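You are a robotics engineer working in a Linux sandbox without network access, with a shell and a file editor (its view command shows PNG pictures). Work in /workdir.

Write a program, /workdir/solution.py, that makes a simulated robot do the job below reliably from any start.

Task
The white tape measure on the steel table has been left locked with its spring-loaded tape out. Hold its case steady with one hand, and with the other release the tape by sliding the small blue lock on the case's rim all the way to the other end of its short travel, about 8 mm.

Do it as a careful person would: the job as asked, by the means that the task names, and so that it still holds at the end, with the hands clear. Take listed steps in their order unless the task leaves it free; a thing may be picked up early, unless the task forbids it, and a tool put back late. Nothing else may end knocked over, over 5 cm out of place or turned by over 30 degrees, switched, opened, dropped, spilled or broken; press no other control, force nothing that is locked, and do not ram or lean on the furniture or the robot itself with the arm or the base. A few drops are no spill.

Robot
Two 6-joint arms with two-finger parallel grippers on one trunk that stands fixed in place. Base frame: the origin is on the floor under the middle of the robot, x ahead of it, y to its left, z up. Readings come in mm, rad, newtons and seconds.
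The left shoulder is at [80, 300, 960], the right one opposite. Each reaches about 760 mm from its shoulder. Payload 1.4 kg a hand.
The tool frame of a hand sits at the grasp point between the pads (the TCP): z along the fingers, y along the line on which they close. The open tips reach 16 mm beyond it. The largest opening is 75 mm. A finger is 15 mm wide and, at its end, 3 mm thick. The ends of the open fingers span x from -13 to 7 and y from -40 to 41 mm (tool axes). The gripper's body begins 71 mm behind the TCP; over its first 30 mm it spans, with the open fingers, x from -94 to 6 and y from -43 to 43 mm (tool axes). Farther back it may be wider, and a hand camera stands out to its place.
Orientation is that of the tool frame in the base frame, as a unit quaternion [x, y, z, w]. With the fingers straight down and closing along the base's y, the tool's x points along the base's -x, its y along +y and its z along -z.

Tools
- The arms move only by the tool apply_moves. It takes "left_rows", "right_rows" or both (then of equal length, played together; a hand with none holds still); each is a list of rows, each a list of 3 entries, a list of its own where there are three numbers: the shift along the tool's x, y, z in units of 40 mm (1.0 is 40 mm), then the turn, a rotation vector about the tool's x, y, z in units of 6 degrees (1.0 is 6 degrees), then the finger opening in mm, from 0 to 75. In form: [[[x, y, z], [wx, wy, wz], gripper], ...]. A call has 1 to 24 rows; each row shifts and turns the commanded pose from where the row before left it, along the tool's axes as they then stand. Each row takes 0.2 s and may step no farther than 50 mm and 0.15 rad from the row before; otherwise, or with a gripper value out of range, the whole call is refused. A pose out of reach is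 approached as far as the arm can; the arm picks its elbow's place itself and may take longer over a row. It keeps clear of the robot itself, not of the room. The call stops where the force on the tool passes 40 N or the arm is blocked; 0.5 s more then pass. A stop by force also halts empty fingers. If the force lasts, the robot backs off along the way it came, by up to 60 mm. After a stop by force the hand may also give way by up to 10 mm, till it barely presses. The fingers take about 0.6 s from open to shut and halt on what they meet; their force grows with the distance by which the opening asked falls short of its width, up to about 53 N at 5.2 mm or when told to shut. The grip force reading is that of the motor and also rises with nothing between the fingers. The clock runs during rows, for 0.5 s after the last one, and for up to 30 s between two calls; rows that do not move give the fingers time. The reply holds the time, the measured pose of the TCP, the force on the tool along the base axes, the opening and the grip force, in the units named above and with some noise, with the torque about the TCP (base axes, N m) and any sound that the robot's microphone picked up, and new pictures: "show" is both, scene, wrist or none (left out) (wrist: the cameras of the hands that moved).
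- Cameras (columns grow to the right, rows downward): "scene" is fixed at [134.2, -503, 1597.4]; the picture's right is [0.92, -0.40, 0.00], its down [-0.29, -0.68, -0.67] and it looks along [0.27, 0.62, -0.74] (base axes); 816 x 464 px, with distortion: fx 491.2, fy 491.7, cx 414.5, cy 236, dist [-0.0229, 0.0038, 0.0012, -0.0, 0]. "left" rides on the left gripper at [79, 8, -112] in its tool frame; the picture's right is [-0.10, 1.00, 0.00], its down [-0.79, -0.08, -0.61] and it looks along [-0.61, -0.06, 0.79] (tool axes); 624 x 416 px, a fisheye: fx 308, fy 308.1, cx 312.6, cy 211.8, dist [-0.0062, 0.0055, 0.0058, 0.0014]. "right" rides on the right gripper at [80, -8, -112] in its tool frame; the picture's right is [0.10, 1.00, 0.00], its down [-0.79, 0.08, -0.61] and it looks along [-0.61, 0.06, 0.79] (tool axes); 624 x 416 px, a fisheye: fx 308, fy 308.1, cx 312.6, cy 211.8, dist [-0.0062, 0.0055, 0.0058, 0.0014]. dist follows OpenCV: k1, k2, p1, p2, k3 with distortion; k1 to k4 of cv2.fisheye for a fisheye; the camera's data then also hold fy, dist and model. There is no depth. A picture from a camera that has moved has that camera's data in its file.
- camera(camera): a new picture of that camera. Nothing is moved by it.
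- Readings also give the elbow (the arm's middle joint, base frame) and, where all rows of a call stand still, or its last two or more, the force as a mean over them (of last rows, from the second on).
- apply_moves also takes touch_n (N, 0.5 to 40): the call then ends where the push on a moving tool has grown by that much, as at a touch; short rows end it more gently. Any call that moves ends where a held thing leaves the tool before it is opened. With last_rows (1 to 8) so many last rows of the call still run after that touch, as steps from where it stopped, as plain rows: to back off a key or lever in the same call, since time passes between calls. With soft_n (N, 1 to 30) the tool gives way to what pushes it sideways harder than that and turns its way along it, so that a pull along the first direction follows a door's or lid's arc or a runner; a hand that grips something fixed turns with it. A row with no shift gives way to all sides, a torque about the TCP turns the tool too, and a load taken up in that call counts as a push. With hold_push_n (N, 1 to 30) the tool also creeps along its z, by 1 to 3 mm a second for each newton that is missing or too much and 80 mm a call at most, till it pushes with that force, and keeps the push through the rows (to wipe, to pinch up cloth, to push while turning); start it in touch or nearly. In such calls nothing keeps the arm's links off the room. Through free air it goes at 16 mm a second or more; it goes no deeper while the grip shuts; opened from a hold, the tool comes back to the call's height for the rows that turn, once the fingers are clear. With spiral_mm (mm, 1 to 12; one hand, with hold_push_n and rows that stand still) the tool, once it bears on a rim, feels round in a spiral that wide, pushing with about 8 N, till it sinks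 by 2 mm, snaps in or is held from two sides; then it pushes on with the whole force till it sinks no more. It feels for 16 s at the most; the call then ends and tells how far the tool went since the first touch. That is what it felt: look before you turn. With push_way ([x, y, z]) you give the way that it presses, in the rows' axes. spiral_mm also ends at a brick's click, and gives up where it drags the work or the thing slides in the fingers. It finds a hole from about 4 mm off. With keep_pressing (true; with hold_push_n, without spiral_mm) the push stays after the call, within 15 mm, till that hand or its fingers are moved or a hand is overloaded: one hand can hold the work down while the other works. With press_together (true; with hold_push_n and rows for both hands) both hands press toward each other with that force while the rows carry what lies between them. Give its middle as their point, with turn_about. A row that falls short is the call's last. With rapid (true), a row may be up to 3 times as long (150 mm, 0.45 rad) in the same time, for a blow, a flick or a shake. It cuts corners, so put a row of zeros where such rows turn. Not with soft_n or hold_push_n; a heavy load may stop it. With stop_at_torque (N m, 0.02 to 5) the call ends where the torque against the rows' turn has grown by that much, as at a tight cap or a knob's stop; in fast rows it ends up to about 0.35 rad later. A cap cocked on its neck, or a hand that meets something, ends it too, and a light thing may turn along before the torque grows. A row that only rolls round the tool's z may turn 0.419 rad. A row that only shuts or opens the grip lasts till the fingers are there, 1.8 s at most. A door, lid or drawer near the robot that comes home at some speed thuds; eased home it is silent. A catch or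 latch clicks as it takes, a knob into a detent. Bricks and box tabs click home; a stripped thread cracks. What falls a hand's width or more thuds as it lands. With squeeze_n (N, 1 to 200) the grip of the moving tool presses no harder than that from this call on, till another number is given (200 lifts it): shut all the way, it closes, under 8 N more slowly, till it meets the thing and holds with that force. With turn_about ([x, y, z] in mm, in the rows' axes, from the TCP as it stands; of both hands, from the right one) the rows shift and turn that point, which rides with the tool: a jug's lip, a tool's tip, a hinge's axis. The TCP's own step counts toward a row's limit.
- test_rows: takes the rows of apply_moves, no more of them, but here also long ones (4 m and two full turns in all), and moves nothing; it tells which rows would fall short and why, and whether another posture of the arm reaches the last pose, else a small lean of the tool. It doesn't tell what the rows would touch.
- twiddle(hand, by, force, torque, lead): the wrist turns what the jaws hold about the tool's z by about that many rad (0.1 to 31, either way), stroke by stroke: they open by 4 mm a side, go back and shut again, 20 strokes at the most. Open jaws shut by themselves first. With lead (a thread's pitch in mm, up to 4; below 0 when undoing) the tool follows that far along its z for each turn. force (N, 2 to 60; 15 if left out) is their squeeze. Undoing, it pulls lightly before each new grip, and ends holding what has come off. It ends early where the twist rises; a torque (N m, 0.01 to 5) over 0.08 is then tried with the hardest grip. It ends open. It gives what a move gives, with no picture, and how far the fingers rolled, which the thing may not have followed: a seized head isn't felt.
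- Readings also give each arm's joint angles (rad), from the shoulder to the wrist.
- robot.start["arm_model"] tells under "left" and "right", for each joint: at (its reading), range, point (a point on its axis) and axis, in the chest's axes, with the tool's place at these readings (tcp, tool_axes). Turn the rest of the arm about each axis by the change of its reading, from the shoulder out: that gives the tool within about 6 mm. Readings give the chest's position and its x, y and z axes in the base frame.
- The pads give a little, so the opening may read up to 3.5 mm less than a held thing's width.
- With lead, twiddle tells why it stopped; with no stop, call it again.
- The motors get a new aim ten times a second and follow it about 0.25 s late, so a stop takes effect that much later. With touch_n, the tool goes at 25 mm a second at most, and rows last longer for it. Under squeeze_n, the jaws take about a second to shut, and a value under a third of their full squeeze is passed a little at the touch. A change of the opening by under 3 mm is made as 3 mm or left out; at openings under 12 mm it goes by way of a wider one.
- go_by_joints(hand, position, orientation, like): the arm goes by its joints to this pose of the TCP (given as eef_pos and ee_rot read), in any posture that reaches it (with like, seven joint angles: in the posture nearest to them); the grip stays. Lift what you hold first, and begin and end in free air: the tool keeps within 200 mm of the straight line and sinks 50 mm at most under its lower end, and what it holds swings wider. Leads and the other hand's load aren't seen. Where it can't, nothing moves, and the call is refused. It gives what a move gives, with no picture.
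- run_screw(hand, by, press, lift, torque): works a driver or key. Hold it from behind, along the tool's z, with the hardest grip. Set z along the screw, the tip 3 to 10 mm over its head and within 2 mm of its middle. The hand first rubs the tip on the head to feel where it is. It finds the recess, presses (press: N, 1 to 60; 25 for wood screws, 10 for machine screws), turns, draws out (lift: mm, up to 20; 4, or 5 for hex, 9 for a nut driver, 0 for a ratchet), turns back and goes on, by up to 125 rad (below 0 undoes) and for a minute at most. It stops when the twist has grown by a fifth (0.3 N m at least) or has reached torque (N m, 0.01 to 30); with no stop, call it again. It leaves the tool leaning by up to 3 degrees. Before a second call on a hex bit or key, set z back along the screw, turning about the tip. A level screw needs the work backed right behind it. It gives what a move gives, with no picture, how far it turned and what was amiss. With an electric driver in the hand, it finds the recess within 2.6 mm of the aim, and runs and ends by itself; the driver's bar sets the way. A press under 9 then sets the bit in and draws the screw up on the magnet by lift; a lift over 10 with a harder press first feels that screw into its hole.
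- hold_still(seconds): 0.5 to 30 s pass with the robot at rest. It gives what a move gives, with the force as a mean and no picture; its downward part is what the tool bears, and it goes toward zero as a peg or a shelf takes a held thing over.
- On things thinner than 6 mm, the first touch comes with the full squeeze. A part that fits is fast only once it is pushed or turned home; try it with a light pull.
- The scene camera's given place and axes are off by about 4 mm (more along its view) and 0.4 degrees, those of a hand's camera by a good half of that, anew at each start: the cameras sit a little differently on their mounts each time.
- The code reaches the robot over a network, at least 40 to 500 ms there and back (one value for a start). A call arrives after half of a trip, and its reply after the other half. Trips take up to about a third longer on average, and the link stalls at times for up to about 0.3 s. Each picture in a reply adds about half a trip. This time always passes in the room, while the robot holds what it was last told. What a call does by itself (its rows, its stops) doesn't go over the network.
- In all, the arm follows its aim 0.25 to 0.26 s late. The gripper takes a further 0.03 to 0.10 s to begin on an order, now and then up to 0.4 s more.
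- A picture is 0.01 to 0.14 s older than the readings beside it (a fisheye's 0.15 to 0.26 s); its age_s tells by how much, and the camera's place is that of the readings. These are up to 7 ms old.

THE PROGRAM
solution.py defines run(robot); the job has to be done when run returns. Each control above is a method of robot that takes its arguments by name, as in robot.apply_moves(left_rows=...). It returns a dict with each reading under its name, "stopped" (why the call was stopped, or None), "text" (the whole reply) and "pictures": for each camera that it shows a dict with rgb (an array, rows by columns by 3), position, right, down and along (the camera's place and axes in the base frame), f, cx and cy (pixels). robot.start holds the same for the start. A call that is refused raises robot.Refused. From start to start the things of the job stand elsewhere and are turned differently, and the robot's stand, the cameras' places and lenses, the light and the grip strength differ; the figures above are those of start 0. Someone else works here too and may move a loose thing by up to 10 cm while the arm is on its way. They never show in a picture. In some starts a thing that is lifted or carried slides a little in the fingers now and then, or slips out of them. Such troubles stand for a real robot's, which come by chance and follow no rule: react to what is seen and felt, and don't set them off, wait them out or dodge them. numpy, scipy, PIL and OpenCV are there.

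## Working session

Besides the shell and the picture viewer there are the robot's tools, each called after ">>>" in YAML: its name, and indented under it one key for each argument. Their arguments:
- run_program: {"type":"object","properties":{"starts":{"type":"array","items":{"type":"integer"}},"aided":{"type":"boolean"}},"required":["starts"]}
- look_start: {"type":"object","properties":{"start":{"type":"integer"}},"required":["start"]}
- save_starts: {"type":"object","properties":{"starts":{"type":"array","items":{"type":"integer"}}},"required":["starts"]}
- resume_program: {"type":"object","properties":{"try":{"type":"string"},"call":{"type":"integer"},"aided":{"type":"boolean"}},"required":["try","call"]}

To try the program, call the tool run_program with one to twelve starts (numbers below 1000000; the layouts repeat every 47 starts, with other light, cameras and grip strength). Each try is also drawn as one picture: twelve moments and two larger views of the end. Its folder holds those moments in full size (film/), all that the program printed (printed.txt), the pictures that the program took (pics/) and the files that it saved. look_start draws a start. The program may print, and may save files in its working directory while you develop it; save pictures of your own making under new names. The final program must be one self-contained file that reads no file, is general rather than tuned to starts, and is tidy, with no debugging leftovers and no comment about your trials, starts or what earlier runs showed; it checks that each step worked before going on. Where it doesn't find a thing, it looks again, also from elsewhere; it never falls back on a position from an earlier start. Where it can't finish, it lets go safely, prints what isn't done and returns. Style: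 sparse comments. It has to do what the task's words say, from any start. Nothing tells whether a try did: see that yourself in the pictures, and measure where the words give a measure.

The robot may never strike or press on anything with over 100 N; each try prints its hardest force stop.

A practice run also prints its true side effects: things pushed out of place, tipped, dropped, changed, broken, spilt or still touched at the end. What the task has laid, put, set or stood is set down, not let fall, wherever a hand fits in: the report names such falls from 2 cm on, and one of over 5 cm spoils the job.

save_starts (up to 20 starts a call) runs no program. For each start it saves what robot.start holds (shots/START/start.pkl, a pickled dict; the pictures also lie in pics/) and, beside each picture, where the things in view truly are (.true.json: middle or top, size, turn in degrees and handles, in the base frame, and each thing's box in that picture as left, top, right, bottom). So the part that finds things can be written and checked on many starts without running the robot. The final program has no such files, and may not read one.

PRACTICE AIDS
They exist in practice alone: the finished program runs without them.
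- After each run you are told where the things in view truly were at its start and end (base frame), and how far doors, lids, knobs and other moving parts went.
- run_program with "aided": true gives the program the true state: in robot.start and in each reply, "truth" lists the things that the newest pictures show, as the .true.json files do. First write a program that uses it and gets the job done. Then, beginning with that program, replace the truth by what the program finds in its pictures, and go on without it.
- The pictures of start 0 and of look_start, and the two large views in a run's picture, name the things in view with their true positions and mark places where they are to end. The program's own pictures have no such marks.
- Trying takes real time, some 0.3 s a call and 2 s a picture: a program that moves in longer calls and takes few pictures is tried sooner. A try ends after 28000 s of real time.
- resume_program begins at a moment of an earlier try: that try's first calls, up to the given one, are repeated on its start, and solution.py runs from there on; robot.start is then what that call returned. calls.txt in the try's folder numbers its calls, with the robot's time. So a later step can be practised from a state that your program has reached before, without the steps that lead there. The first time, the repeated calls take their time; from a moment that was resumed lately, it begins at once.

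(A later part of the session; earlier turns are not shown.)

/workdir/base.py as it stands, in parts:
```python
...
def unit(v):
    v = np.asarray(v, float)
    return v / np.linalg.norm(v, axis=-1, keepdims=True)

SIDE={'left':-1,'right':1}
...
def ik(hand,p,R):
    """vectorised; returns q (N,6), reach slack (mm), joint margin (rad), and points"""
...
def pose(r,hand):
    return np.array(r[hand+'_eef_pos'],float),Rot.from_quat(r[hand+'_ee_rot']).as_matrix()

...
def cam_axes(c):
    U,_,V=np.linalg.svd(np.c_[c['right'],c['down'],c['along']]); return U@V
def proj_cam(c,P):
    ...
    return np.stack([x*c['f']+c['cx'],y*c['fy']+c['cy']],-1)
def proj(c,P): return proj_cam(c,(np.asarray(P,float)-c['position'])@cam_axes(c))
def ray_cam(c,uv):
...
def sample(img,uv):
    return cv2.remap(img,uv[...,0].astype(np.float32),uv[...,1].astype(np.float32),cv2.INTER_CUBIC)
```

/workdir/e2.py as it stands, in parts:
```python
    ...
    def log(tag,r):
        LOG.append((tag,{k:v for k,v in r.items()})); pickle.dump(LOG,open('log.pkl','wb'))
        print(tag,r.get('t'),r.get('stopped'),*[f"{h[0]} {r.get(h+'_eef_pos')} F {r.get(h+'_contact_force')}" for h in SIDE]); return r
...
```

View /workdir/view/a.png

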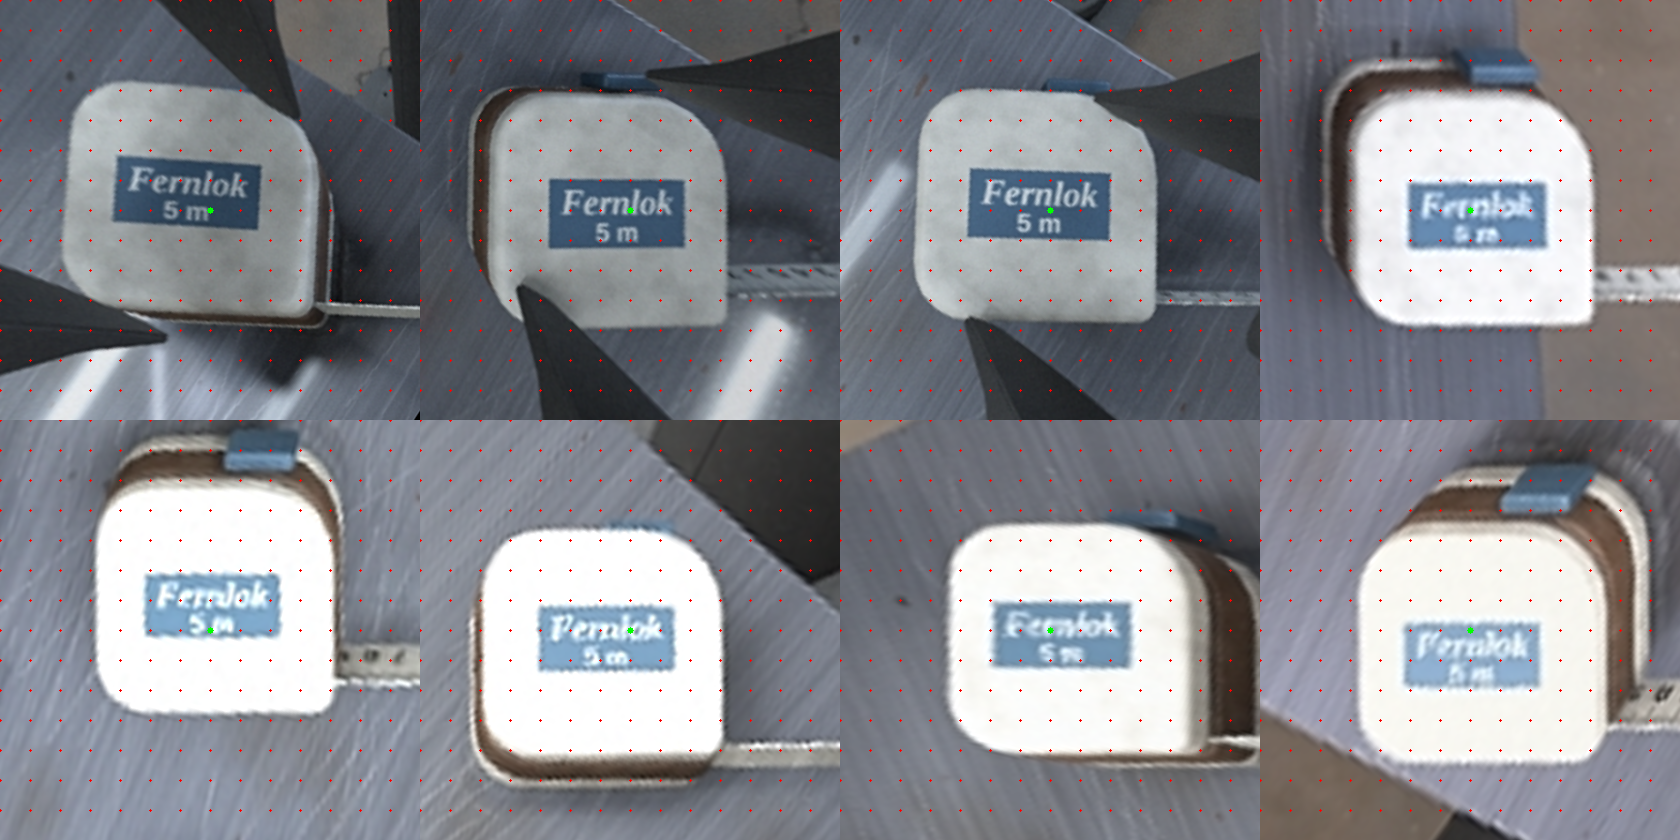

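```bash
cd /workdir; cat > vis.py <<'E'
M=dict(A=40.3,B=38.3,R1=30.,R2=22.,R3=22.,R4=5.,inset=0.5,fil=3.,band=9.5,lx=0.,ly=0.5,lw=23.,lh=11.2,top=20.)
TOP_Z=905.

def outline(m,n=None):
    """points and outward normals round the rim"""
    P,N=[],[]
    sg=[(1,1),(-1,1),(-1,-1),(1,-1)]; rad=[m['R1'],m['R2'],m['R3'],m['R4']]
    cs=[np.array([sx*(m['A']-r),sy*(m['B']-r)]) for (sx,sy),r in zip(sg,rad)]
    for i,(na,nl) in enumerate(zip((16,12,12,3),(10,11,18,14))):
        a=(i+(np.arange(na)+.5)/na)*np.pi/2; d=np.c_[np.cos(a),np.sin(a)]
        P.append(cs[i]+rad[i]*d); N.append(d)
        j=(i+1)%4; d=np.array([np.cos((i+1)*np.pi/2),np.sin((i+1)*np.pi/2)]); t=((np.arange(nl)+.5)/nl)[:,None]
        P.append((cs[i]+rad[i]*d)*(1-t)+(cs[j]+rad[j]*d)*t); N.append(np.tile(d,(nl,1)))
    P,N=np.vstack(P),np.vstack(N)
    return np.c_[P,0*P[:,0]],np.c_[N,0*N[:,0]]

UP=np.array([0,0,1.])
def edges(m,eye):
    """edge points, tangents, direction toward the darker side, kind, seen"""
    out=[]
    for d,half,dist,n in (((1,0),m['lh'],m['lw'],10),((-1,0),m['lh'],m['lw'],10),((0,1),m['lw'],m['lh'],20),((0,-1),m['lw'],m['lh'],20)):
        d=np.array([*d,0.]); t=np.cross(UP,d); s=np.linspace(-1,1,n)[:,None]*(half-1.5)
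        out.append((np.array([m['lx'],m['ly'],m['top']])+d*dist+s*t,np.tile(t,(n,1)),np.tile(-d,(n,1)),np.zeros(n),np.ones(n,bool)))
    P,N=outline(m); T=np.cross(UP,N); n=len(P)
    Q=P-N*(m['inset']+m['fil'])+UP*(m['top']-m['fil'])
    v=unit(eye-Q); facing=(v*N).sum(1)
    W=unit(N*v[:,2:]-UP*facing[:,None])
    out.append((Q+m['fil']*W,T,W,np.full(n,1),facing<-0.05))
    for k,sg in ((2,1),(3,-1)):
        Q=P+UP*sg*m['band']; facing=(unit(eye-Q)*N).sum(1)
        out.append((Q,T,np.tile(-sg*UP,(n,1)),np.full(n,k),facing>0.2))
    return [np.concatenate(x) for x in zip(*out)]

def measure(c,img,R,t,m,reach,mask=None):
    P,T,D,kind,seen=edges(m,-R.T@t)
    uv=proj_cam(c,P@R.T+t)
    tan=unit(proj_cam(c,(P+T*.5)@R.T+t)-uv); nrm=np.c_[-tan[:,1],tan[:,0]]
    nrm*=np.sign(((proj_cam(c,(P+D*.5)@R.T+t)-uv)*nrm).sum(1))[:,None]
    s=np.arange(-reach-3,reach+3.01,.5)
    pts=uv[:,None]+nrm[:,None]*s[None,:,None]
    prof=sum(sample(img,pts+tan[:,None]*k) for k in (-1,0,1))/3
    g=np.where((kind==0)[:,None],prof[...,0],np.where((kind==1)[:,None],prof.mean(-1),prof[...,2]))
    drop=(g[:,:-2]-g[:,2:])[:,5:-5]; s=s[6:-6]
    light,dark=prof[:,2:-10],prof[:,10:-2]
    white=np.percentile(sample(img,proj_cam(c,TOPPTS@R.T+t)[None])[0],70,axis=0)+1
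    L,K=light/white,dark/white
    ok=np.where((kind==0)[:,None],(L.min(-1)>.6)&(K[...,2]>K[...,0]*1.2)&(K[...,2]>.35),
       np.where((kind==1)[:,None],L.min(-1)>.55,(K[...,0]>K[...,2]*1.15)&(K.mean(-1)<.75)))
    score=np.where(ok,drop,0)*(1-.3*(s/(reach+1))**2)
    i=np.clip(score.argmax(1),1,len(s)-2); r=np.arange(len(i))
    a,b,d=drop[r,i-1],drop[r,i],drop[r,i+1]
    off=s[i]+.5*np.clip(.5*(a-d)/np.minimum(a-2*b+d,-1e-6),-1,1)
    h,w=img.shape[:2]
    inside=(uv[:,0]>3)&(uv[:,0]<w-4)&(uv[:,1]>3)&(uv[:,1]<h-4)
    seen=seen&inside
    if mask is not None: seen&=mask[np.clip(uv[:,1],0,h-1).astype(int),np.clip(uv[:,0],0,w-1).astype(int)]==0
    good=seen&(score[r,i]>.035*white.mean())&(b>=a)&(b>=d)
    return dict(uv=uv+nrm*off[:,None],nrm=nrm,good=good,seen=seen,kind=kind,white=white)
TOPPTS=np.array([[x,y,20.] for x in np.linspace(-28,28,9) for y in (-28,-22,-16,17,22,27)])

def resid(c,R,t,m,z,bias):
    P=edges(m,-R.T@t)[0]
    return ((z['uv']-proj_cam(c,P@R.T+t))*z['nrm']).sum(1)-bias*(z['kind']<2)

def fit(c,pos,Rc,m=M,tilt=4.,height=12.,mask=None,reaches=(8,6,4,3,2,2)):
    """pos,Rc: case pose in the base frame as the camera's stated place has it"""
    A=cam_axes(c); R=A.T@Rc; t=A.T@(pos-c['position']); img=c['rgb'].astype(np.float32); bias=0.2; z0=pos[2]
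    def moved(x): return R@Rot.from_rotvec(x[:3]).as_matrix(),t+R@x[3:6]
    for reach in reaches:
        z=measure(c,img,R,t,m,reach,mask); g=z['good']
        if g.sum()<25: return None
        def f(x):
            R1,t1=moved(x)
            return np.r_[resid(c,R1,t1,m,z,bias+x[6])[g],np.degrees((A@R1)[:2,2])/tilt,((A@t1)[2]+c['position'][2]-z0)/height,(bias+x[6]-.2)/.4]
        e=f(np.zeros(7)); h=np.array([1e-4]*3+[1e-2]*4)
        J=np.array([(f(d)-e)/k for d,k in zip(np.diag(h),h)]).T
        x=np.zeros(7); sig=np.where(z['kind'][g]==0,.5,.7)
        for it in range(8):
            r=(e+J@x)[:-4]; k=max(.35*reach*(1 if it>2 else 2),.5)
            w=np.r_[1/sig**2/(1+(r/k)**2)**2,1,1,1,1]
            H=J.T@(J*w[:,None]); x=-np.linalg.solve(H+1e-6*np.eye(7),J.T@(w*e))
        R,t=moved(x); bias+=x[6]
    r=resid(c,R,t,m,z,bias); inl=g&(abs(r)<.9); k=z['kind']
    share=[inl[k==i].sum()/max(1,(z['seen']&(k==i)).sum()) for i in range(4)]
    return dict(R=R,t=t,bias=bias,z=z,inl=inl,n=int(inl.sum()),share=share,rms=float(np.sqrt(np.mean(r[inl]**2))) if inl.any() else 9,pos=A@t+c['position'],Rc=A@R,cov=np.linalg.inv(H+1e-6*np.eye(7)))

def rotz(a): return Rot.from_euler('z',a).as_matrix()
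def candidates(c,centre,half,yaws,count=4,z=TOP_Z,px=1.5):
    g=np.arange(-half-60,half+60,px); x,y=np.meshgrid(centre[0]+g,centre[1]+g)
    Pc=(np.stack([x,y,0*x+z],-1)-c['position'])@cam_axes(c)
    uv=np.where(Pc[...,2:]>20,proj_cam(c,Pc),-9)
    im=cv2.GaussianBlur(sample(c['rgb'],uv).astype(np.float32),(0,0),1.)
    red=im[...,0]; gx=cv2.Sobel(red,cv2.CV_32F,1,0)/8; gy=cv2.Sobel(red,cv2.CV_32F,0,1)/8
    n=np.sqrt(gx*gx+gy*gy+(.06*red+3)**2); gx,gy=gx/n,gy/n
    P,_,D,kind,_=edges(M,np.array([0,0,1e4])); sel=kind<2; P,D,w=P[sel],D[sel],np.where(kind[sel]==0,1.5,1.)
    best=np.full(red.shape,-9.,np.float32); arg=np.zeros(red.shape); K=int(60/px)
    for a in yaws:
        ij=np.round((P@rotz(a).T)[:,:2]/px).astype(int)+K; d=-(D@rotz(a).T)*w[:,None]/w.sum(); s=0
        for k,G in enumerate((gx,gy)):
            ker=np.zeros((2*K+1,2*K+1),np.float32); np.add.at(ker,(ij[:,1],ij[:,0]),d[:,k])
            s=s+cv2.filter2D(G,-1,ker)
        arg[s>best]=a; best=np.maximum(best,s)
    best[:K]=best[-K:]=-9; best[:,:K]=best[:,-K:]=-9
    out=[]
    for _ in range(count):
        i,j=np.unravel_index(best.argmax(),best.shape)
        out.append((np.array([x[i,j],y[i,j],z-20]),arg[i,j],float(best[i,j]))); cv2.circle(best,(int(j),int(i)),int(12/px),-9,-1)
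    return out

def draw(c,f,m=M,S=3,half=75):
    uv0=proj_cam(c,f['t']); x0,y0=int(uv0[0])-half,int(uv0[1])-half
    im=cv2.warpAffine(c['rgb'][:,:,::-1],np.array([[S,0,-x0*S],[0,S,-y0*S]],float),(2*half*S,2*half*S),flags=cv2.INTER_CUBIC)
    P,T,D,kind,seen=edges(m,-f['R'].T@f['t'])
    for p,s,i in zip(proj_cam(c,P@f['R'].T+f['t']),seen,f['inl']):
        if s: cv2.circle(im,tuple(np.round((p-[x0,y0])*S*16).astype(int).tolist()),16,(0,255,0) if i else (0,0,255),-1,cv2.LINE_AA,4)
    return im
E
cat > t1.py <<'E'
from base import *
exec(open('vis.py').read())
import json,time
V=[]
for s in range(60):
    d=pickle.load(open(f'shots/{s}/start.pkl','rb'))
    t=[t for t in json.load(open(f'shots/{s}/pics/000_scene.true.json'))['things'] if t['name'].endswith('measure')][0]
    c=d['pictures']['scene']; t0=time.time()
    cs=candidates(c,(560,80),330,np.radians(np.arange(0,360,6)),3)
    res=[]
    for p,a,sc in cs:
        for da in (0,np.pi):
            f=fit(c,p,rotz(a+da),tilt=.5,height=4,reaches=(3,2,2,1.5))
            if f: res.append((f['n'],sc,f))
    res.sort(key=lambda x:-x[0])
    if not res: print(s,'none',[round(x[2],2) for x in cs]); continue
    f=res[0][2]
    print(s,[round(x[2],2) for x in cs],[r[0] for r in res],np.array(f['share']),f['pos']-t['centre'],'%.1f'%((np.degrees(np.arctan2(f['Rc'][1,0],f['Rc'][0,0]))-t['yaw']+180)%360-180),'%.2f %.2f %.1fs'%(f['bias'],f['rms'],time.time()-t0))
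    V.append((c,f))
pickle.dump(V,open('scenefits.pkl','wb'))
E
python3 t1.py
```

```text
0 [0.84, 0.38, 0.37] [157, 125, 70, 56] [0.93 1.   0.57 0.69] [ 4.25  7.34 -8.23] 0.3 0.00 0.23 1.6s
1 [0.89, 0.45, 0.43] [169, 131, 77, 72, 70, 62] [1.   1.   0.74 0.84] [-4.87 -4.1  -5.38] 0.4 0.02 0.24 1.6s
2 [0.72, 0.34, 0.34] [170, 122, 90, 73, 33, 31] [0.9  1.   0.78 0.73] [-17.51  -2.23 -10.24] -0.2 0.09 0.18 1.6s
3 [0.87, 0.41, 0.39] [145, 98, 58, 54] [0.97 0.83 0.78 0.96] [ 1.51  4.98 -7.99] 0.7 0.12 0.44 1.4s
4 [0.92, 0.4, 0.39] [173, 144, 89, 67, 66, 53] [0.98 0.98 0.9  0.8 ] [ 8.8   5.37 -8.59] 0.6 0.04 0.36 1.5s
5 [0.53, 0.4, 0.37] [115, 84, 25] [0.62 0.39 0.67 0.7 ] [ 4.89  8.01 -3.88] 0.0 0.10 0.25 1.4s
6 [0.75, 0.4, 0.38] [175, 138] [0.73 0.94 0.93 1.  ] [ 9.98  1.84 -9.52] 0.1 0.18 0.30 1.4s
7 [0.85, 0.35, 0.35] [141, 90, 64, 62, 55, 43] [0.88 1.   0.73 0.67] [ 1.98  1.69 -9.2 ] 0.2 0.19 0.30 1.5s
8 [0.81, 0.42, 0.37] [157, 124, 87, 67, 57, 55] [0.82 1.   0.62 0.76] [ 8.88 20.84 -4.84] -0.0 0.06 0.23 1.5s
9 [0.86, 0.37, 0.36] [160, 152, 137, 136] [0.92 0.98 0.64 0.73] [-4.08 12.27 -4.56] -0.3 0.10 0.38 1.4s
10 [0.88, 0.38, 0.38] [137, 136, 136, 123, 120, 119] [0.9  0.94 0.18 0.68] [-8.41 -7.35 -4.56] -0.2 0.01 0.30 1.4s
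11 [0.84, 0.4, 0.37] [146, 114, 109, 55] [0.48 0.98 0.73 0.91] [10.15 -9.52 -4.74] 0.8 0.14 0.28 1.3s
12 [0.9, 0.37, 0.35] [148, 109, 82, 46, 43, 39] [0.98 0.94 0.47 1.  ] [ 4.52 -4.88 -7.21] 0.2 0.17 0.39 1.4s
13 [0.9, 0.5, 0.35] [143, 118, 78, 65, 52, 43] [0.93 0.96 0.78 0.85] [ 2.71  1.57 -1.14] -0.4 0.18 0.32 1.4s
14 [0.84, 0.38, 0.38] [140, 116, 52, 52, 33, 25] [0.93 1.   0.78 0.87] [-2.79  1.01 -2.79] 0.1 0.31 0.35 1.4s
15 [0.86, 0.43, 0.41] [170, 169, 128, 71] [0.93 1.   0.7  0.74] [  2.27 -21.27  -4.54] -0.1 -0.02 0.20 1.4s
16 [0.72, 0.4, 0.36] [130, 92] [0.35 1.   0.67 0.79] [ 9.11 -5.63 -7.49] -0.2 0.10 0.34 1.3s
17 [0.89, 0.44, 0.38] [149, 125, 45, 43] [0.9  1.   0.8  0.67] [ -3.14 -10.46  -3.52] 0.4 0.07 0.36 1.4s
18 [0.89, 0.37, 0.32] [129, 116, 90, 75, 58, 54] [0.85 0.96 0.48 0.55] [-6.   -4.61 -2.31] 0.2 0.16 0.32 1.4s
19 [0.79, 0.33, 0.32] [176, 121, 82, 67, 62, 58] [0.98 1.   0.82 0.92] [ -5.27   2.1  -11.09] 0.3 0.10 0.28 1.4s
20 [0.93, 0.41, 0.41] [111, 104] [0.97 0.49 0.59 0.73] [-9.64 -4.75 -7.78] -179.6 0.14 0.34 1.3s
21 [0.87, 0.37, 0.36] [139, 94, 69, 58, 46, 32] [0.97 0.93 0.72 0.66] [ 1.06  4.09 -4.4 ] 0.8 0.13 0.33 1.4s
22 [0.85, 0.38, 0.38] [161, 126, 77, 64] [0.88 1.   0.66 0.68] [-0.26 10.8  -3.9 ] 0.5 0.05 0.20 1.3s
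23 [0.87, 0.41, 0.39] [144, 96, 50, 44] [0.97 1.   0.76 0.55] [ 3.33 -5.97 -3.69] -0.6 0.03 0.28 1.3s
24 [0.91, 0.38, 0.38] [138, 115, 54, 48] [0.95 0.96 0.79 0.75] [ 7.04  5.25 -1.71] 0.0 0.17 0.26 1.3s
25 [0.87, 0.41, 0.41] [167, 132, 57, 46, 31] [0.97 0.92 0.97 1.  ] [-2.51 11.09 -5.36] 0.7 0.01 0.34 1.4s
26 [0.74, 0.5, 0.4] [123, 122, 80, 78] [0.28 0.98 1.   0.9 ] [ 7.14  9.21 -1.16] 0.2 0.07 0.20 1.3s
27 [0.7, 0.37, 0.37] [109, 75, 29, 24] [0.45 1.   0.73 0.93] [-1.67  0.48 -2.63] 0.3 0.21 0.34 1.3s
28 [0.87, 0.44, 0.44] [162, 113, 76, 66, 50, 49] [0.98 0.98 0.9  0.89] [-3.54  2.17 -4.95] -0.3 0.07 0.30 1.4s
29 [0.86, 0.41, 0.38] [167, 141, 62, 61] [0.78 0.98 0.77 0.93] [ 4.05  3.14 -7.61] 0.7 0.08 0.33 1.3s
30 [0.82, 0.49, 0.38] [155, 154, 118, 50] [0.97 0.98 0.62 0.87] [-0.55  4.16 -4.22] -0.3 0.01 0.27 1.3s
31 [0.86, 0.39, 0.37] [174, 167, 143, 93] [0.83 0.98 0.93 0.93] [  4.25 -13.78  -7.89] 0.2 0.08 0.30 1.3s
32 [0.81, 0.39, 0.36] [158, 110, 106, 56] [0.85 0.98 0.69 0.74] [ -1.77  -2.22 -10.19] 0.1 0.01 0.34 1.3s
33 [0.83, 0.4, 0.37] [141, 139, 105, 104] [0.95 0.98 0.61 0.61] [14.73 13.53 -1.46] 0.2 0.02 0.21 1.3s
34 [0.75, 0.41, 0.35] [98, 74, 53, 50] [0.58 0.7  0.41 0.62] [-3.08 -1.41 -0.83] 0.0 0.13 0.26 1.3s
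35 [0.87, 0.37, 0.34] [143, 100, 69, 58, 51, 32] [1.   0.98 0.7  0.63] [-8.91 -6.94 -5.2 ] 0.2 0.05 0.26 1.4s
36 [0.87, 0.39, 0.34] [167, 116, 75, 69, 64, 54] [0.95 0.98 0.7  0.73] [ -6.07 -12.47 -12.2 ] -0.5 0.05 0.24 1.4s
37 [0.82, 0.43, 0.41] [123, 93] [0.92 0.87 0.18 0.43] [ 0.42  1.5  -6.86] -0.7 0.17 0.26 1.4s
38 [0.86, 0.39, 0.36] [140, 114, 67, 59, 56, 50] [0.7  1.   0.41 0.87] [-0.41  5.42 -7.01] 0.9 0.11 0.23 1.5s
39 [0.88, 0.43, 0.39] [159, 91, 61, 47] [0.98 0.9  0.84 0.9 ] [  0.08  -6.7  -12.42] -0.9 0.10 0.27 1.3s
40 [0.88, 0.38, 0.36] [145, 104, 44, 35, 25] [0.97 1.   0.62 0.66] [-0.43 -4.65 -7.29] 0.2 0.09 0.28 1.4s
41 [0.86, 0.42, 0.38] [173, 132, 80, 76, 70, 65] [0.98 0.96 0.8  0.73] [ 1.81  0.25 -7.59] 0.2 -0.00 0.16 1.4s
42 [0.79, 0.37, 0.35] [151, 122] [0.75 0.96 0.65 0.74] [-0.25  8.16 -8.25] 0.1 -0.01 0.22 1.3s
43 [0.81, 0.38, 0.37] [135, 96, 69, 69, 62, 51] [0.93 0.92 0.53 0.63] [ 3.67  0.17 -4.74] 0.1 0.06 0.23 1.4s
44 [0.83, 0.39, 0.37] [161, 122, 74, 60, 24] [0.87 0.96 0.74 0.76] [-9.9  -5.7  -8.98] -0.0 0.05 0.23 1.4s
45 [0.78, 0.38, 0.37] [159, 136] [0.72 0.96 0.57 1.  ] [ 8.59 11.85 -6.61] -0.2 0.19 0.31 1.3s
46 [0.78, 0.43, 0.43] [126, 124, 103, 97] [0.77 1.   0.29 0.4 ] [ 3.82  2.86 -1.44] 0.2 0.08 0.31 1.4s
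47 [0.77, 0.38, 0.36] [150, 114, 82, 70, 63, 58] [0.7  0.98 0.68 0.82] [ 1.32  0.47 -9.32] -0.0 0.12 0.24 1.4s
48 [0.84, 0.45, 0.44] [188, 187, 153, 148] [0.88 1.   0.89 1.  ] [ 3.62 -7.29 -8.25] -0.2 0.08 0.38 1.3s
49 [0.84, 0.51, 0.35] [167, 127, 62, 61, 58, 49] [1.   0.94 0.71 0.71] [-13.52   4.68  -8.5 ] 0.2 0.03 0.22 1.4s
50 [0.87, 0.4, 0.37] [146, 121, 28] [0.88 0.93 0.96 0.93] [-0.27 -1.71 -5.47] 0.3 0.22 0.33 1.4s
51 [0.8, 0.43, 0.39] [128, 110] [0.3  0.96 0.78 0.8 ] [  3.87 -10.25  -1.48] -0.3 -0.12 0.26 1.3s
52 [0.91, 0.45, 0.44] [135, 119, 54, 38] [1.   0.89 0.58 0.92] [ 7.12  2.76 -4.2 ] 0.1 0.24 0.40 1.4s
53 [0.89, 0.42, 0.36] [156, 107, 53, 51, 50, 47] [0.97 0.96 0.73 0.93] [ -6.19  -0.27 -10.35] -0.1 0.09 0.28 1.4s
54 [0.81, 0.49, 0.35] [161, 125, 79, 74, 67, 55] [0.95 0.94 0.64 0.69] [-3.1  -0.23 -5.94] -0.3 0.04 0.23 1.3s
55 [0.83, 0.43, 0.4] [141, 95, 27, 26, 24, 24] [0.93 1.   0.66 0.62] [ 1.23 -0.36 -6.38] -0.3 0.03 0.22 1.4s
56 [0.88, 0.41, 0.41] [148, 127, 124, 55] [0.95 0.98 0.51 0.56] [ 4.49  0.26 -3.81] -0.8 0.14 0.27 1.3s
57 [0.85, 0.35, 0.35] [159, 111, 67, 57, 32, 30] [0.93 1.   0.5  0.75] [ 1.64 -1.62 -7.62] 0.1 0.02 0.31 1.4s
58 [0.88, 0.4, 0.39] [177, 134, 46, 38] [1.   0.98 0.79 0.95] [-1.65  8.56 -8.59] -0.0 0.06 0.30 1.3s
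59 [0.82, 0.4, 0.35] [115, 79] [0.55 0.98 0.52 0.61] [-6.49 -1.32 -6.05] 0.6 0.12 0.29 1.3s
```

```bash
cd /workdir; cat > t2.py <<'E'
from base import *
exec(open('vis.py').read())
import json,time
from scipy.optimize import least_squares
L=pickle.load(open('runs/005_start0/log.pkl','rb'))
W=[(r['pictures']['left'],[493,166,885],120) for t,r in L if t=='case'][2:5]+[(r['pictures']['left'],[479,164,885],102) for t,r in L if t=='case'][5:6]
L=pickle.load(open('runs/006_start2/log.pkl','rb'))
W+=[(r['pictures']['right'],[556,23,885],-63) for t,r in L if t=='case']
V=[]
for c,ce,yaw in W:
    cs=candidates(c,ce[:2],50,np.radians(np.arange(0,360,6)),2)
    p,a,sc=cs[0]; f=fit(c,p,rotz(a))
    if f is None: print('none',cs); continue
    print([round(x[2],2) for x in cs],f['n'],np.array(f['share']),f['pos']-ce,np.degrees(Rot.from_matrix(f['Rc']@rotz(-np.radians(yaw))).as_rotvec()),'%.2f %.2f'%(f['bias'],f['rms']))
    V.append((c,f))
cv2.imwrite('view/a.png',np.vstack([np.hstack([draw(c,f,half=90,S=2.5 and 2) for c,f in (V+V)[i*4:i*4+4]]) for i in range(3)]))
pickle.dump(V,open('wristfits.pkl','wb'))
E
python3 t2.py
```

```text
[0.84, 0.44] 89 [0.92 0.62 0.   1.  ] [ 0.56 -9.7   0.89] [-3.37 -4.14 -1.75] 0.27 0.26
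[0.85, 0.42] 123 [1.   0.75 0.36 0.67] [ 4.22 -5.38  2.18] [-2.65 -2.54 -1.36] 0.03 0.29
[0.91, 0.4] 123 [0.97 0.68 0.   0.  ] [ 1.28 -5.16  4.18] [-2.84 -2.45 -1.88] 0.22 0.29
[0.74, 0.43] 92 [0.98 0.43 0.   0.  ] [ -4.41 -11.28  -0.97] [-3.56  0.42 -2.43] 0.24 0.31
[0.54, 0.39] 150 [0.97 0.74 0.67 0.64] [  9.29  -7.63 -16.65] [-1.62  2.02  0.45] 0.25 0.34
[0.48, 0.35] 137 [0.97 0.77 0.54 0.96] [  7.27  -0.81 -15.4 ] [-0.15  3.33  2.06] 0.21 0.32
[0.51, 0.34] 113 [0.98 0.4  0.73 0.82] [  2.49   0.82 -16.85] [-0.55  3.66  0.96] 0.10 0.21
[0.54, 0.37] 114 [0.97 0.66 0.   0.55] [10.64 -1.49 -7.34] [  -6.67    0.06 -178.23] -0.16 0.34
[0.47, 0.33] 110 [0.9  0.77 0.02 0.37] [ 10.73 -13.6  -10.66] [  -6.17   -3.   -179.65] -0.15 0.31
[0.33, 0.31] 138 [0.75 0.76 0.7  0.65] [ 10.87   0.66 -17.89] [-0.88  2.91  0.87] 0.31 0.32
[0.31, 0.23] 111 [0.67 0.98 0.21 0.07] [  7.35  -4.92 -10.95] [-1.12  3.28  0.34] 0.25 0.29
```

View /workdir/view/a.png

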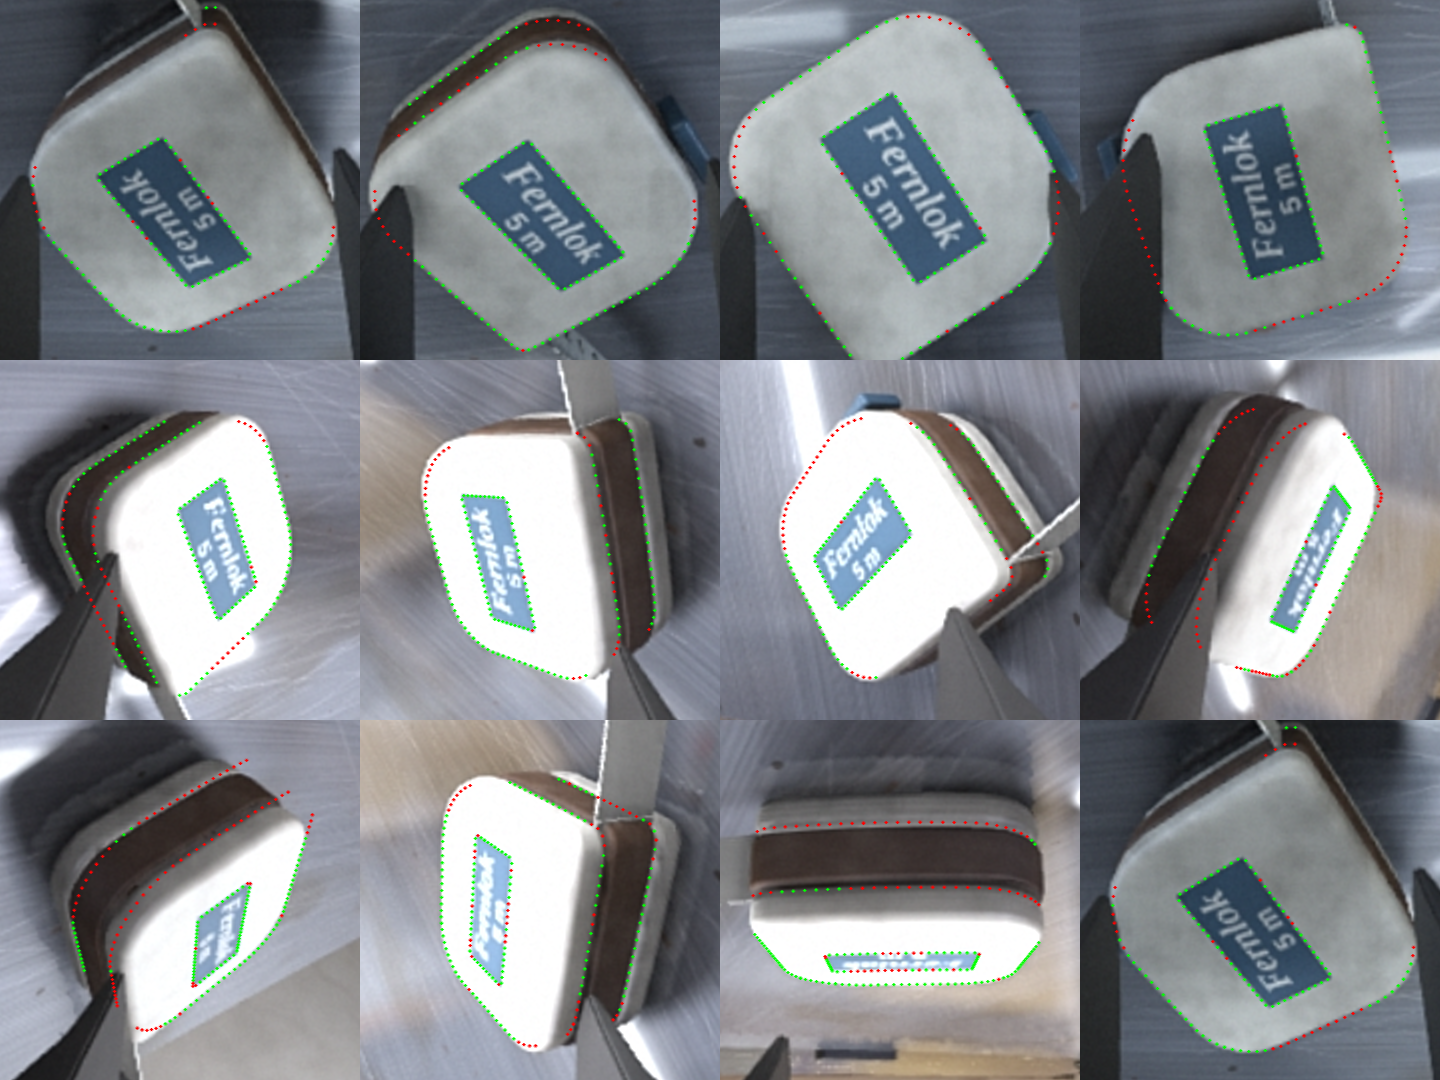

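```bash
cd /workdir; python3 - <<'E'
s=open('vis.py').read()
s=s.replace("band=9.5,","b1=9.5,b2=9.5,i1=0.,i2=0.,")
s=s.replace("""    for k,sg in ((2,1),(3,-1)):
        Q=P+UP*sg*m['band'];""","""    for k,sg,hb,ins in ((2,1,m['b1'],m['i1']),(3,-1,m['b2'],m['i2'])):
        Q=P+UP*sg*hb-N*ins;""")
open('vis.py','w').write(s)
E
cat > ba.py <<'E'
from base import *
exec(open('vis.py').read())
import json,sys
def ba(V,m,keys,rounds=4):
  m=dict(m)
  for rnd in range(rounds):
    H=np.zeros((len(keys),)*2); b=np.zeros(len(keys)); out=[]; dz=[]
    for c,pos,Rc,scene in V:
        f=fit(c,pos,Rc,m,tilt=.5 if scene else 4,height=4 if scene else 20,reaches=(3,2,2,2) if scene else (8,6,4,3,3))
        out.append(f)
        if f is None: continue
        A=cam_axes(c); z=f['z']; g=z['good']; R,t=f['R'],f['t']
        def F(x):
            mm={**m,**{k:m[k]+v for k,v in zip(keys,x[7:])}}
            R1,t1=R@Rot.from_rotvec(x[:3]).as_matrix(),t+R@x[3:6]
            return np.r_[resid(c,R1,t1,mm,z,f['bias']+x[6])[g],np.degrees((A@R1)[:2,2])/(.4 if scene else 4),((A@t1)[2]+c['position'][2]-885)/(4 if scene else 20),(f['bias']+x[6]-.2)/.4]
        n=7+len(keys); e=F(np.zeros(n)); h=np.array([1e-4]*3+[1e-2]*(n-3))
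        J=np.array([(F(d)-e)/k for d,k in zip(np.diag(h),h)]).T
        w=np.r_[(1 if scene else 4)/(1+(e[:-4]/(1.5 if rnd<2 else .8))**2)**2,[3]*4]
        Hh=J.T@(J*w[:,None]); bb=J.T@(w*e); S=np.linalg.solve(Hh[:7,:7],Hh[:7,7:])
        H+=Hh[7:,7:]-Hh[7:,:7]@S; b+=bb[7:]-S.T@bb[:7]
        if scene: dz.append(f['pos'][2]-885)
    x=-np.linalg.solve(H+np.eye(len(keys))*.3,b)
    for k,v in zip(keys,x): m[k]+=v
    print({k:round(float(m[k]),2) for k in keys},'dz %.1f'%np.mean(dz),'n',np.mean([f['n'] for f in out if f]).round(1),flush=True)
  print(dict(zip(keys,np.sqrt(np.diag(np.linalg.inv(H+np.eye(len(keys))*.3))).round(2).tolist())))
  return m,out
if __name__=='__main__':
    V=[]
    for c,f in pickle.load(open('wristfits.pkl','rb')):
        Rc=f['Rc']; yaw=np.degrees(np.arctan2(Rc[1,0],Rc[0,0]))
        if f['pos'][0]>540 and yaw>0: Rc=Rc@rotz(np.pi)
        V.append((c,f['pos'],Rc,False))
    nw=len(V)
    for i,(c,f) in enumerate(pickle.load(open('scenefits.pkl','rb'))):
        if i!=20: V.append((c,np.r_[f['pos'][:2],885]+0*f['pos'],f['Rc'],True)); V[-1]=(c,c['position']+(f['pos']-c['position'])*(885-c['position'][2])/(f['pos'][2]-c['position'][2]),f['Rc'],True)
    m,out=ba(V,{**M,'R2':20,'R3':22},['A','B','R1','R2','R3','R4','fil','b1','b2','i1','i2','lx','ly','lw','lh'],5)
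    for f in out[:nw]: print(f['n'],np.array(f['share']),'%.2f %.2f'%(f['bias'],f['rms']))
    T=[draw(V[i][0],out[i],m,half=90,S=2) for i in range(nw)]
    cv2.imwrite('view/a.png',np.vstack([np.hstack((T+T)[i*4:i*4+4]) for i in range(3)]))
E
python3 ba.py
```

```text
{'A': 39.91, 'B': 37.89, 'R1': 28.95, 'R2': 19.26, 'R3': 19.42, 'R4': 6.06, 'fil': 3.72, 'b1': 9.34, 'b2': 7.9, 'i1': 0.8, 'i2': 0.2, 'lx': -0.01, 'ly': 0.07, 'lw': 22.94, 'lh': 10.98} dz -7.6 n 146.8
{'A': 39.96, 'B': 37.93, 'R1': 28.73, 'R2': 19.22, 'R3': 19.17, 'R4': 6.19, 'fil': 3.87, 'b1': 9.2, 'b2': 7.76, 'i1': 0.98, 'i2': 0.2, 'lx': -0.0, 'ly': 0.03, 'lw': 22.94, 'lh': 10.97} dz 0.0 n 149.7
{'A': 39.97, 'B': 37.95, 'R1': 28.67, 'R2': 19.25, 'R3': 19.13, 'R4': 6.16, 'fil': 3.92, 'b1': 9.21, 'b2': 7.74, 'i1': 0.99, 'i2': 0.22, 'lx': 0.0, 'ly': 0.03, 'lw': 22.95, 'lh': 10.98} dz 0.1 n 149.7
{'A': 40.0, 'B': 37.98, 'R1': 28.7, 'R2': 19.28, 'R3': 19.15, 'R4': 6.2, 'fil': 3.97, 'b1': 9.19, 'b2': 7.73, 'i1': 1.02, 'i2': 0.25, 'lx': -0.0, 'ly': 0.03, 'lw': 22.94, 'lh': 10.98} dz -0.0 n 149.7
{'A': 39.99, 'B': 37.97, 'R1': 28.67, 'R2': 19.27, 'R3': 19.12, 'R4': 6.16, 'fil': 3.97, 'b1': 9.19, 'b2': 7.73, 'i1': 1.01, 'i2': 0.23, 'lx': 0.01, 'ly': 0.03, 'lw': 22.94, 'lh': 10.98} dz -0.0 n 150.0
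{'A': 0.09, 'B': 0.08, 'R1': 0.19, 'R2': 0.17, 'R3': 0.18, 'R4': 0.24, 'fil': 0.18, 'b1': 0.13, 'b2': 0.12, 'i1': 0.11, 'i2': 0.1, 'lx': 0.04, 'ly': 0.04, 'lw': 0.05, 'lh': 0.04}
119 [1.   0.9  0.12 0.77] 0.24 0.17
152 [1.   0.88 1.   1.  ] 0.21 0.16
141 [0.95 0.88 0.   0.  ] 0.19 0.17
106 [1.   0.62 0.   0.  ] 0.18 0.22
158 [0.97 0.82 0.67 0.74] 0.36 0.14
144 [0.97 0.96 0.52 0.96] 0.33 0.17
143 [0.97 0.9  0.91 0.91] 0.38 0.18
139 [0.95 0.93 0.15 0.96] 0.10 0.19
151 [0.88 1.   0.28 0.97] 0.04 0.17
158 [0.83 0.98 0.75 0.7 ] 0.48 0.20
132 [0.67 0.97 0.21 0.83] 0.43 0.26
```

View /workdir/view/a.png

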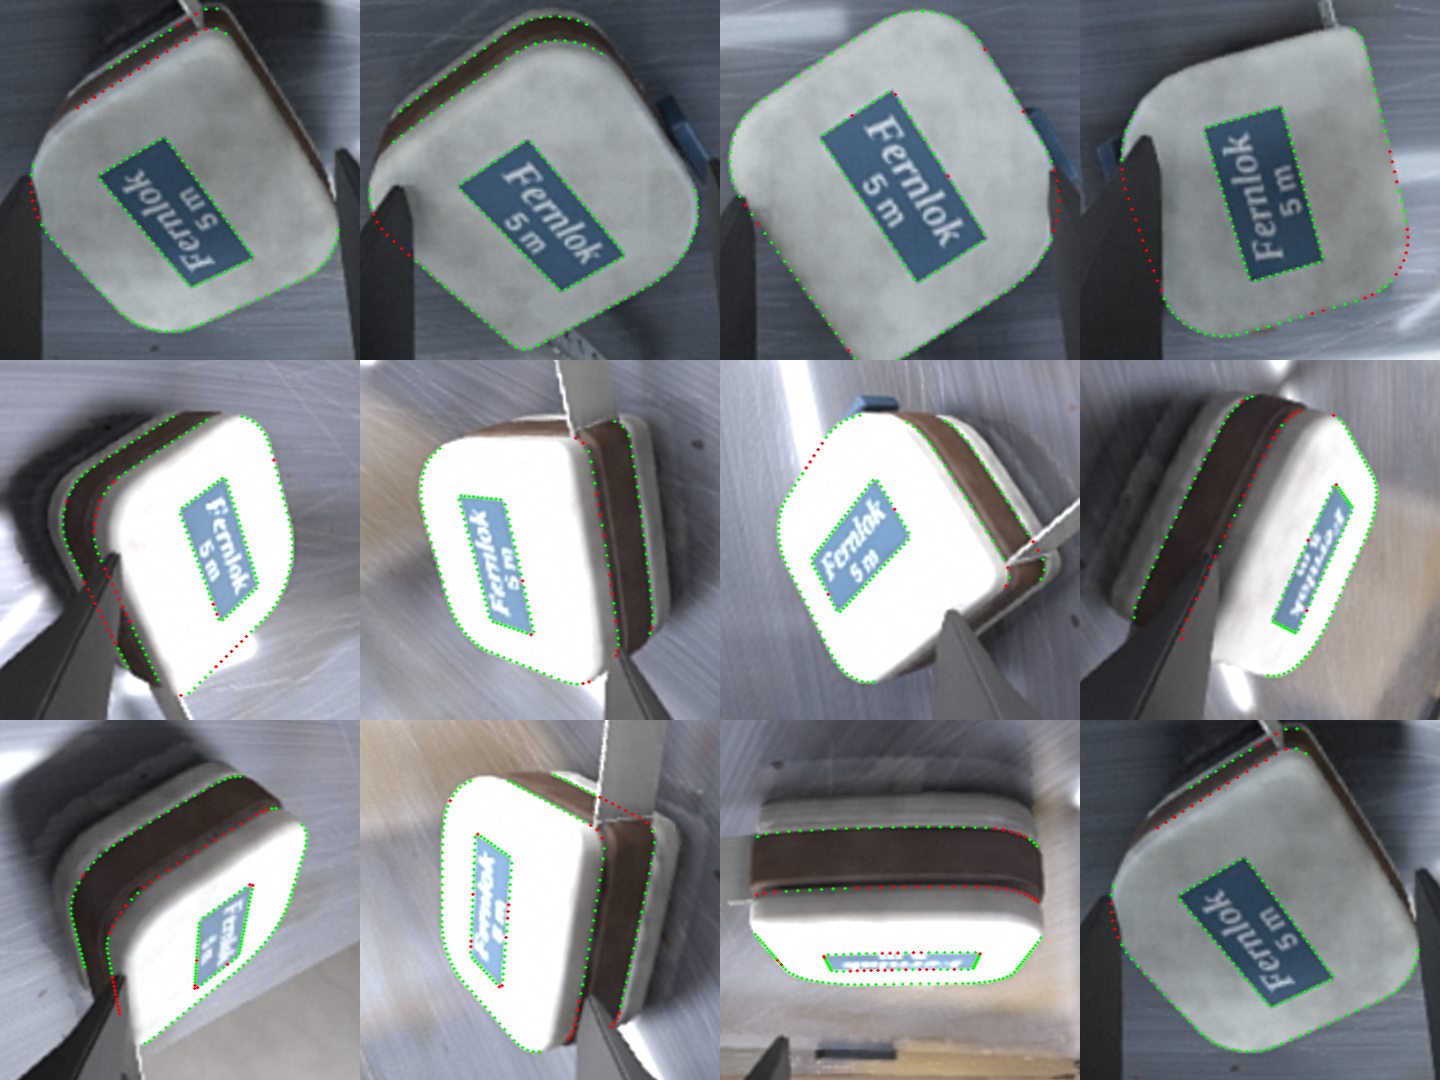

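```bash
cd /workdir; python3 - <<'E'
s=open('vis.py').read()
i=s.index('M=dict'); j=s.index('\n',i)
s=s[:i]+"M=dict(A=40.1,B=38.05,R1=28.7,R2=19.2,R3=19.2,R4=6.2,inset=0.5,fil=4.,b1=9.2,b2=7.75,i1=1.,i2=0.25,lx=0.,ly=0.,lw=23.,lh=11.,top=20.)"+s[j:]
open('vis.py','w').write(s)
E
cat > sph.py <<'E'
def hand_balls(w):
    b=[(x,s*(w/2+y),z,r) for s in (-1,1) for x,y,z,r in ((0,0,10,7),(-6,0,-4,13),(-7,4,-24,15),(-27,4,-22,14),(-7,9,-46,17),(-34,9,-44,17),(-60,9,-50,17),(-82,9,-54,16))]
    b+=[(x,y,-78,27) for x in (-74,-44,-14) for y in (-23,23)]
    b+=[(-44,0,-112,36),(-44,0,-160,38),(-95,0,-166,42),(92,0,-122,24),(60,0,-122,12),(35,0,-122,12),(10,0,-122,12)]
    return np.array(b,float)
def arm_balls(hand,p,R,w):
    q=ik(hand,p,R)[0]; s=SIDE[hand]; az=s*q[:,0]; n=len(q)
    e=np.c_[np.cos(az),np.sin(az),np.zeros(n)]; up=np.array([0,0,1.])
    d=lambda a: e*np.sin(a)[:,None]+up*np.cos(a)[:,None]
    S=np.array([60,-300.*s,960])+20*e; E=S+264*d(q[:,1]); W=E+252.24*d(q[:,1]+q[:,2]-.2402)
    b=hand_balls(w); H=np.atleast_2d(p)[:,None]+np.einsum('nij,kj->nki',R.reshape(-1,3,3),b[:,:3])
    A=np.stack([W+40*d(q[:,1:4].sum(1)),W]+[W+(E-W)*t for t in (.2,.4,.6,.8,1)],1)
    return np.concatenate([H,A],1),np.r_[b[:,3],[42]*7]
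E
python3 - <<'E'
from base import *
exec(open('sph.py').read())
T=[]
for s,h in ((3,'right'),(2,'left'),(1,'right'),(0,'right'),(7,'right'),(11,'right')):
    d=pickle.load(open(f'shots/{s}/start.pkl','rb')); c=d['pictures']['scene']; p,R=pose(d,h)
    P,r=arm_balls(h,p,R,75); P=P[0]; u=proj(c,p+[20,0,110]); S=2.5; o=u-100
    im=cv2.warpAffine(c['rgb'][:,:,::-1],np.array([[S,0,-o[0]*S],[0,S,-o[1]*S]]),(500,500),flags=cv2.INTER_CUBIC)
    im=cv2.convertScaleAbs(im,alpha=1.5)
    for q,k in zip(P,r):
        cv2.circle(im,tuple(((proj(c,q)-o)*S).astype(int).tolist()),int(k*c['f']/((q-c['position'])@c['along'])*S),(0,255,0),1)
    T.append(im)
cv2.imwrite('view/a.png',np.vstack([np.hstack(T[:3]),np.hstack(T[3:])]))
E
```

```text
(no output)
```

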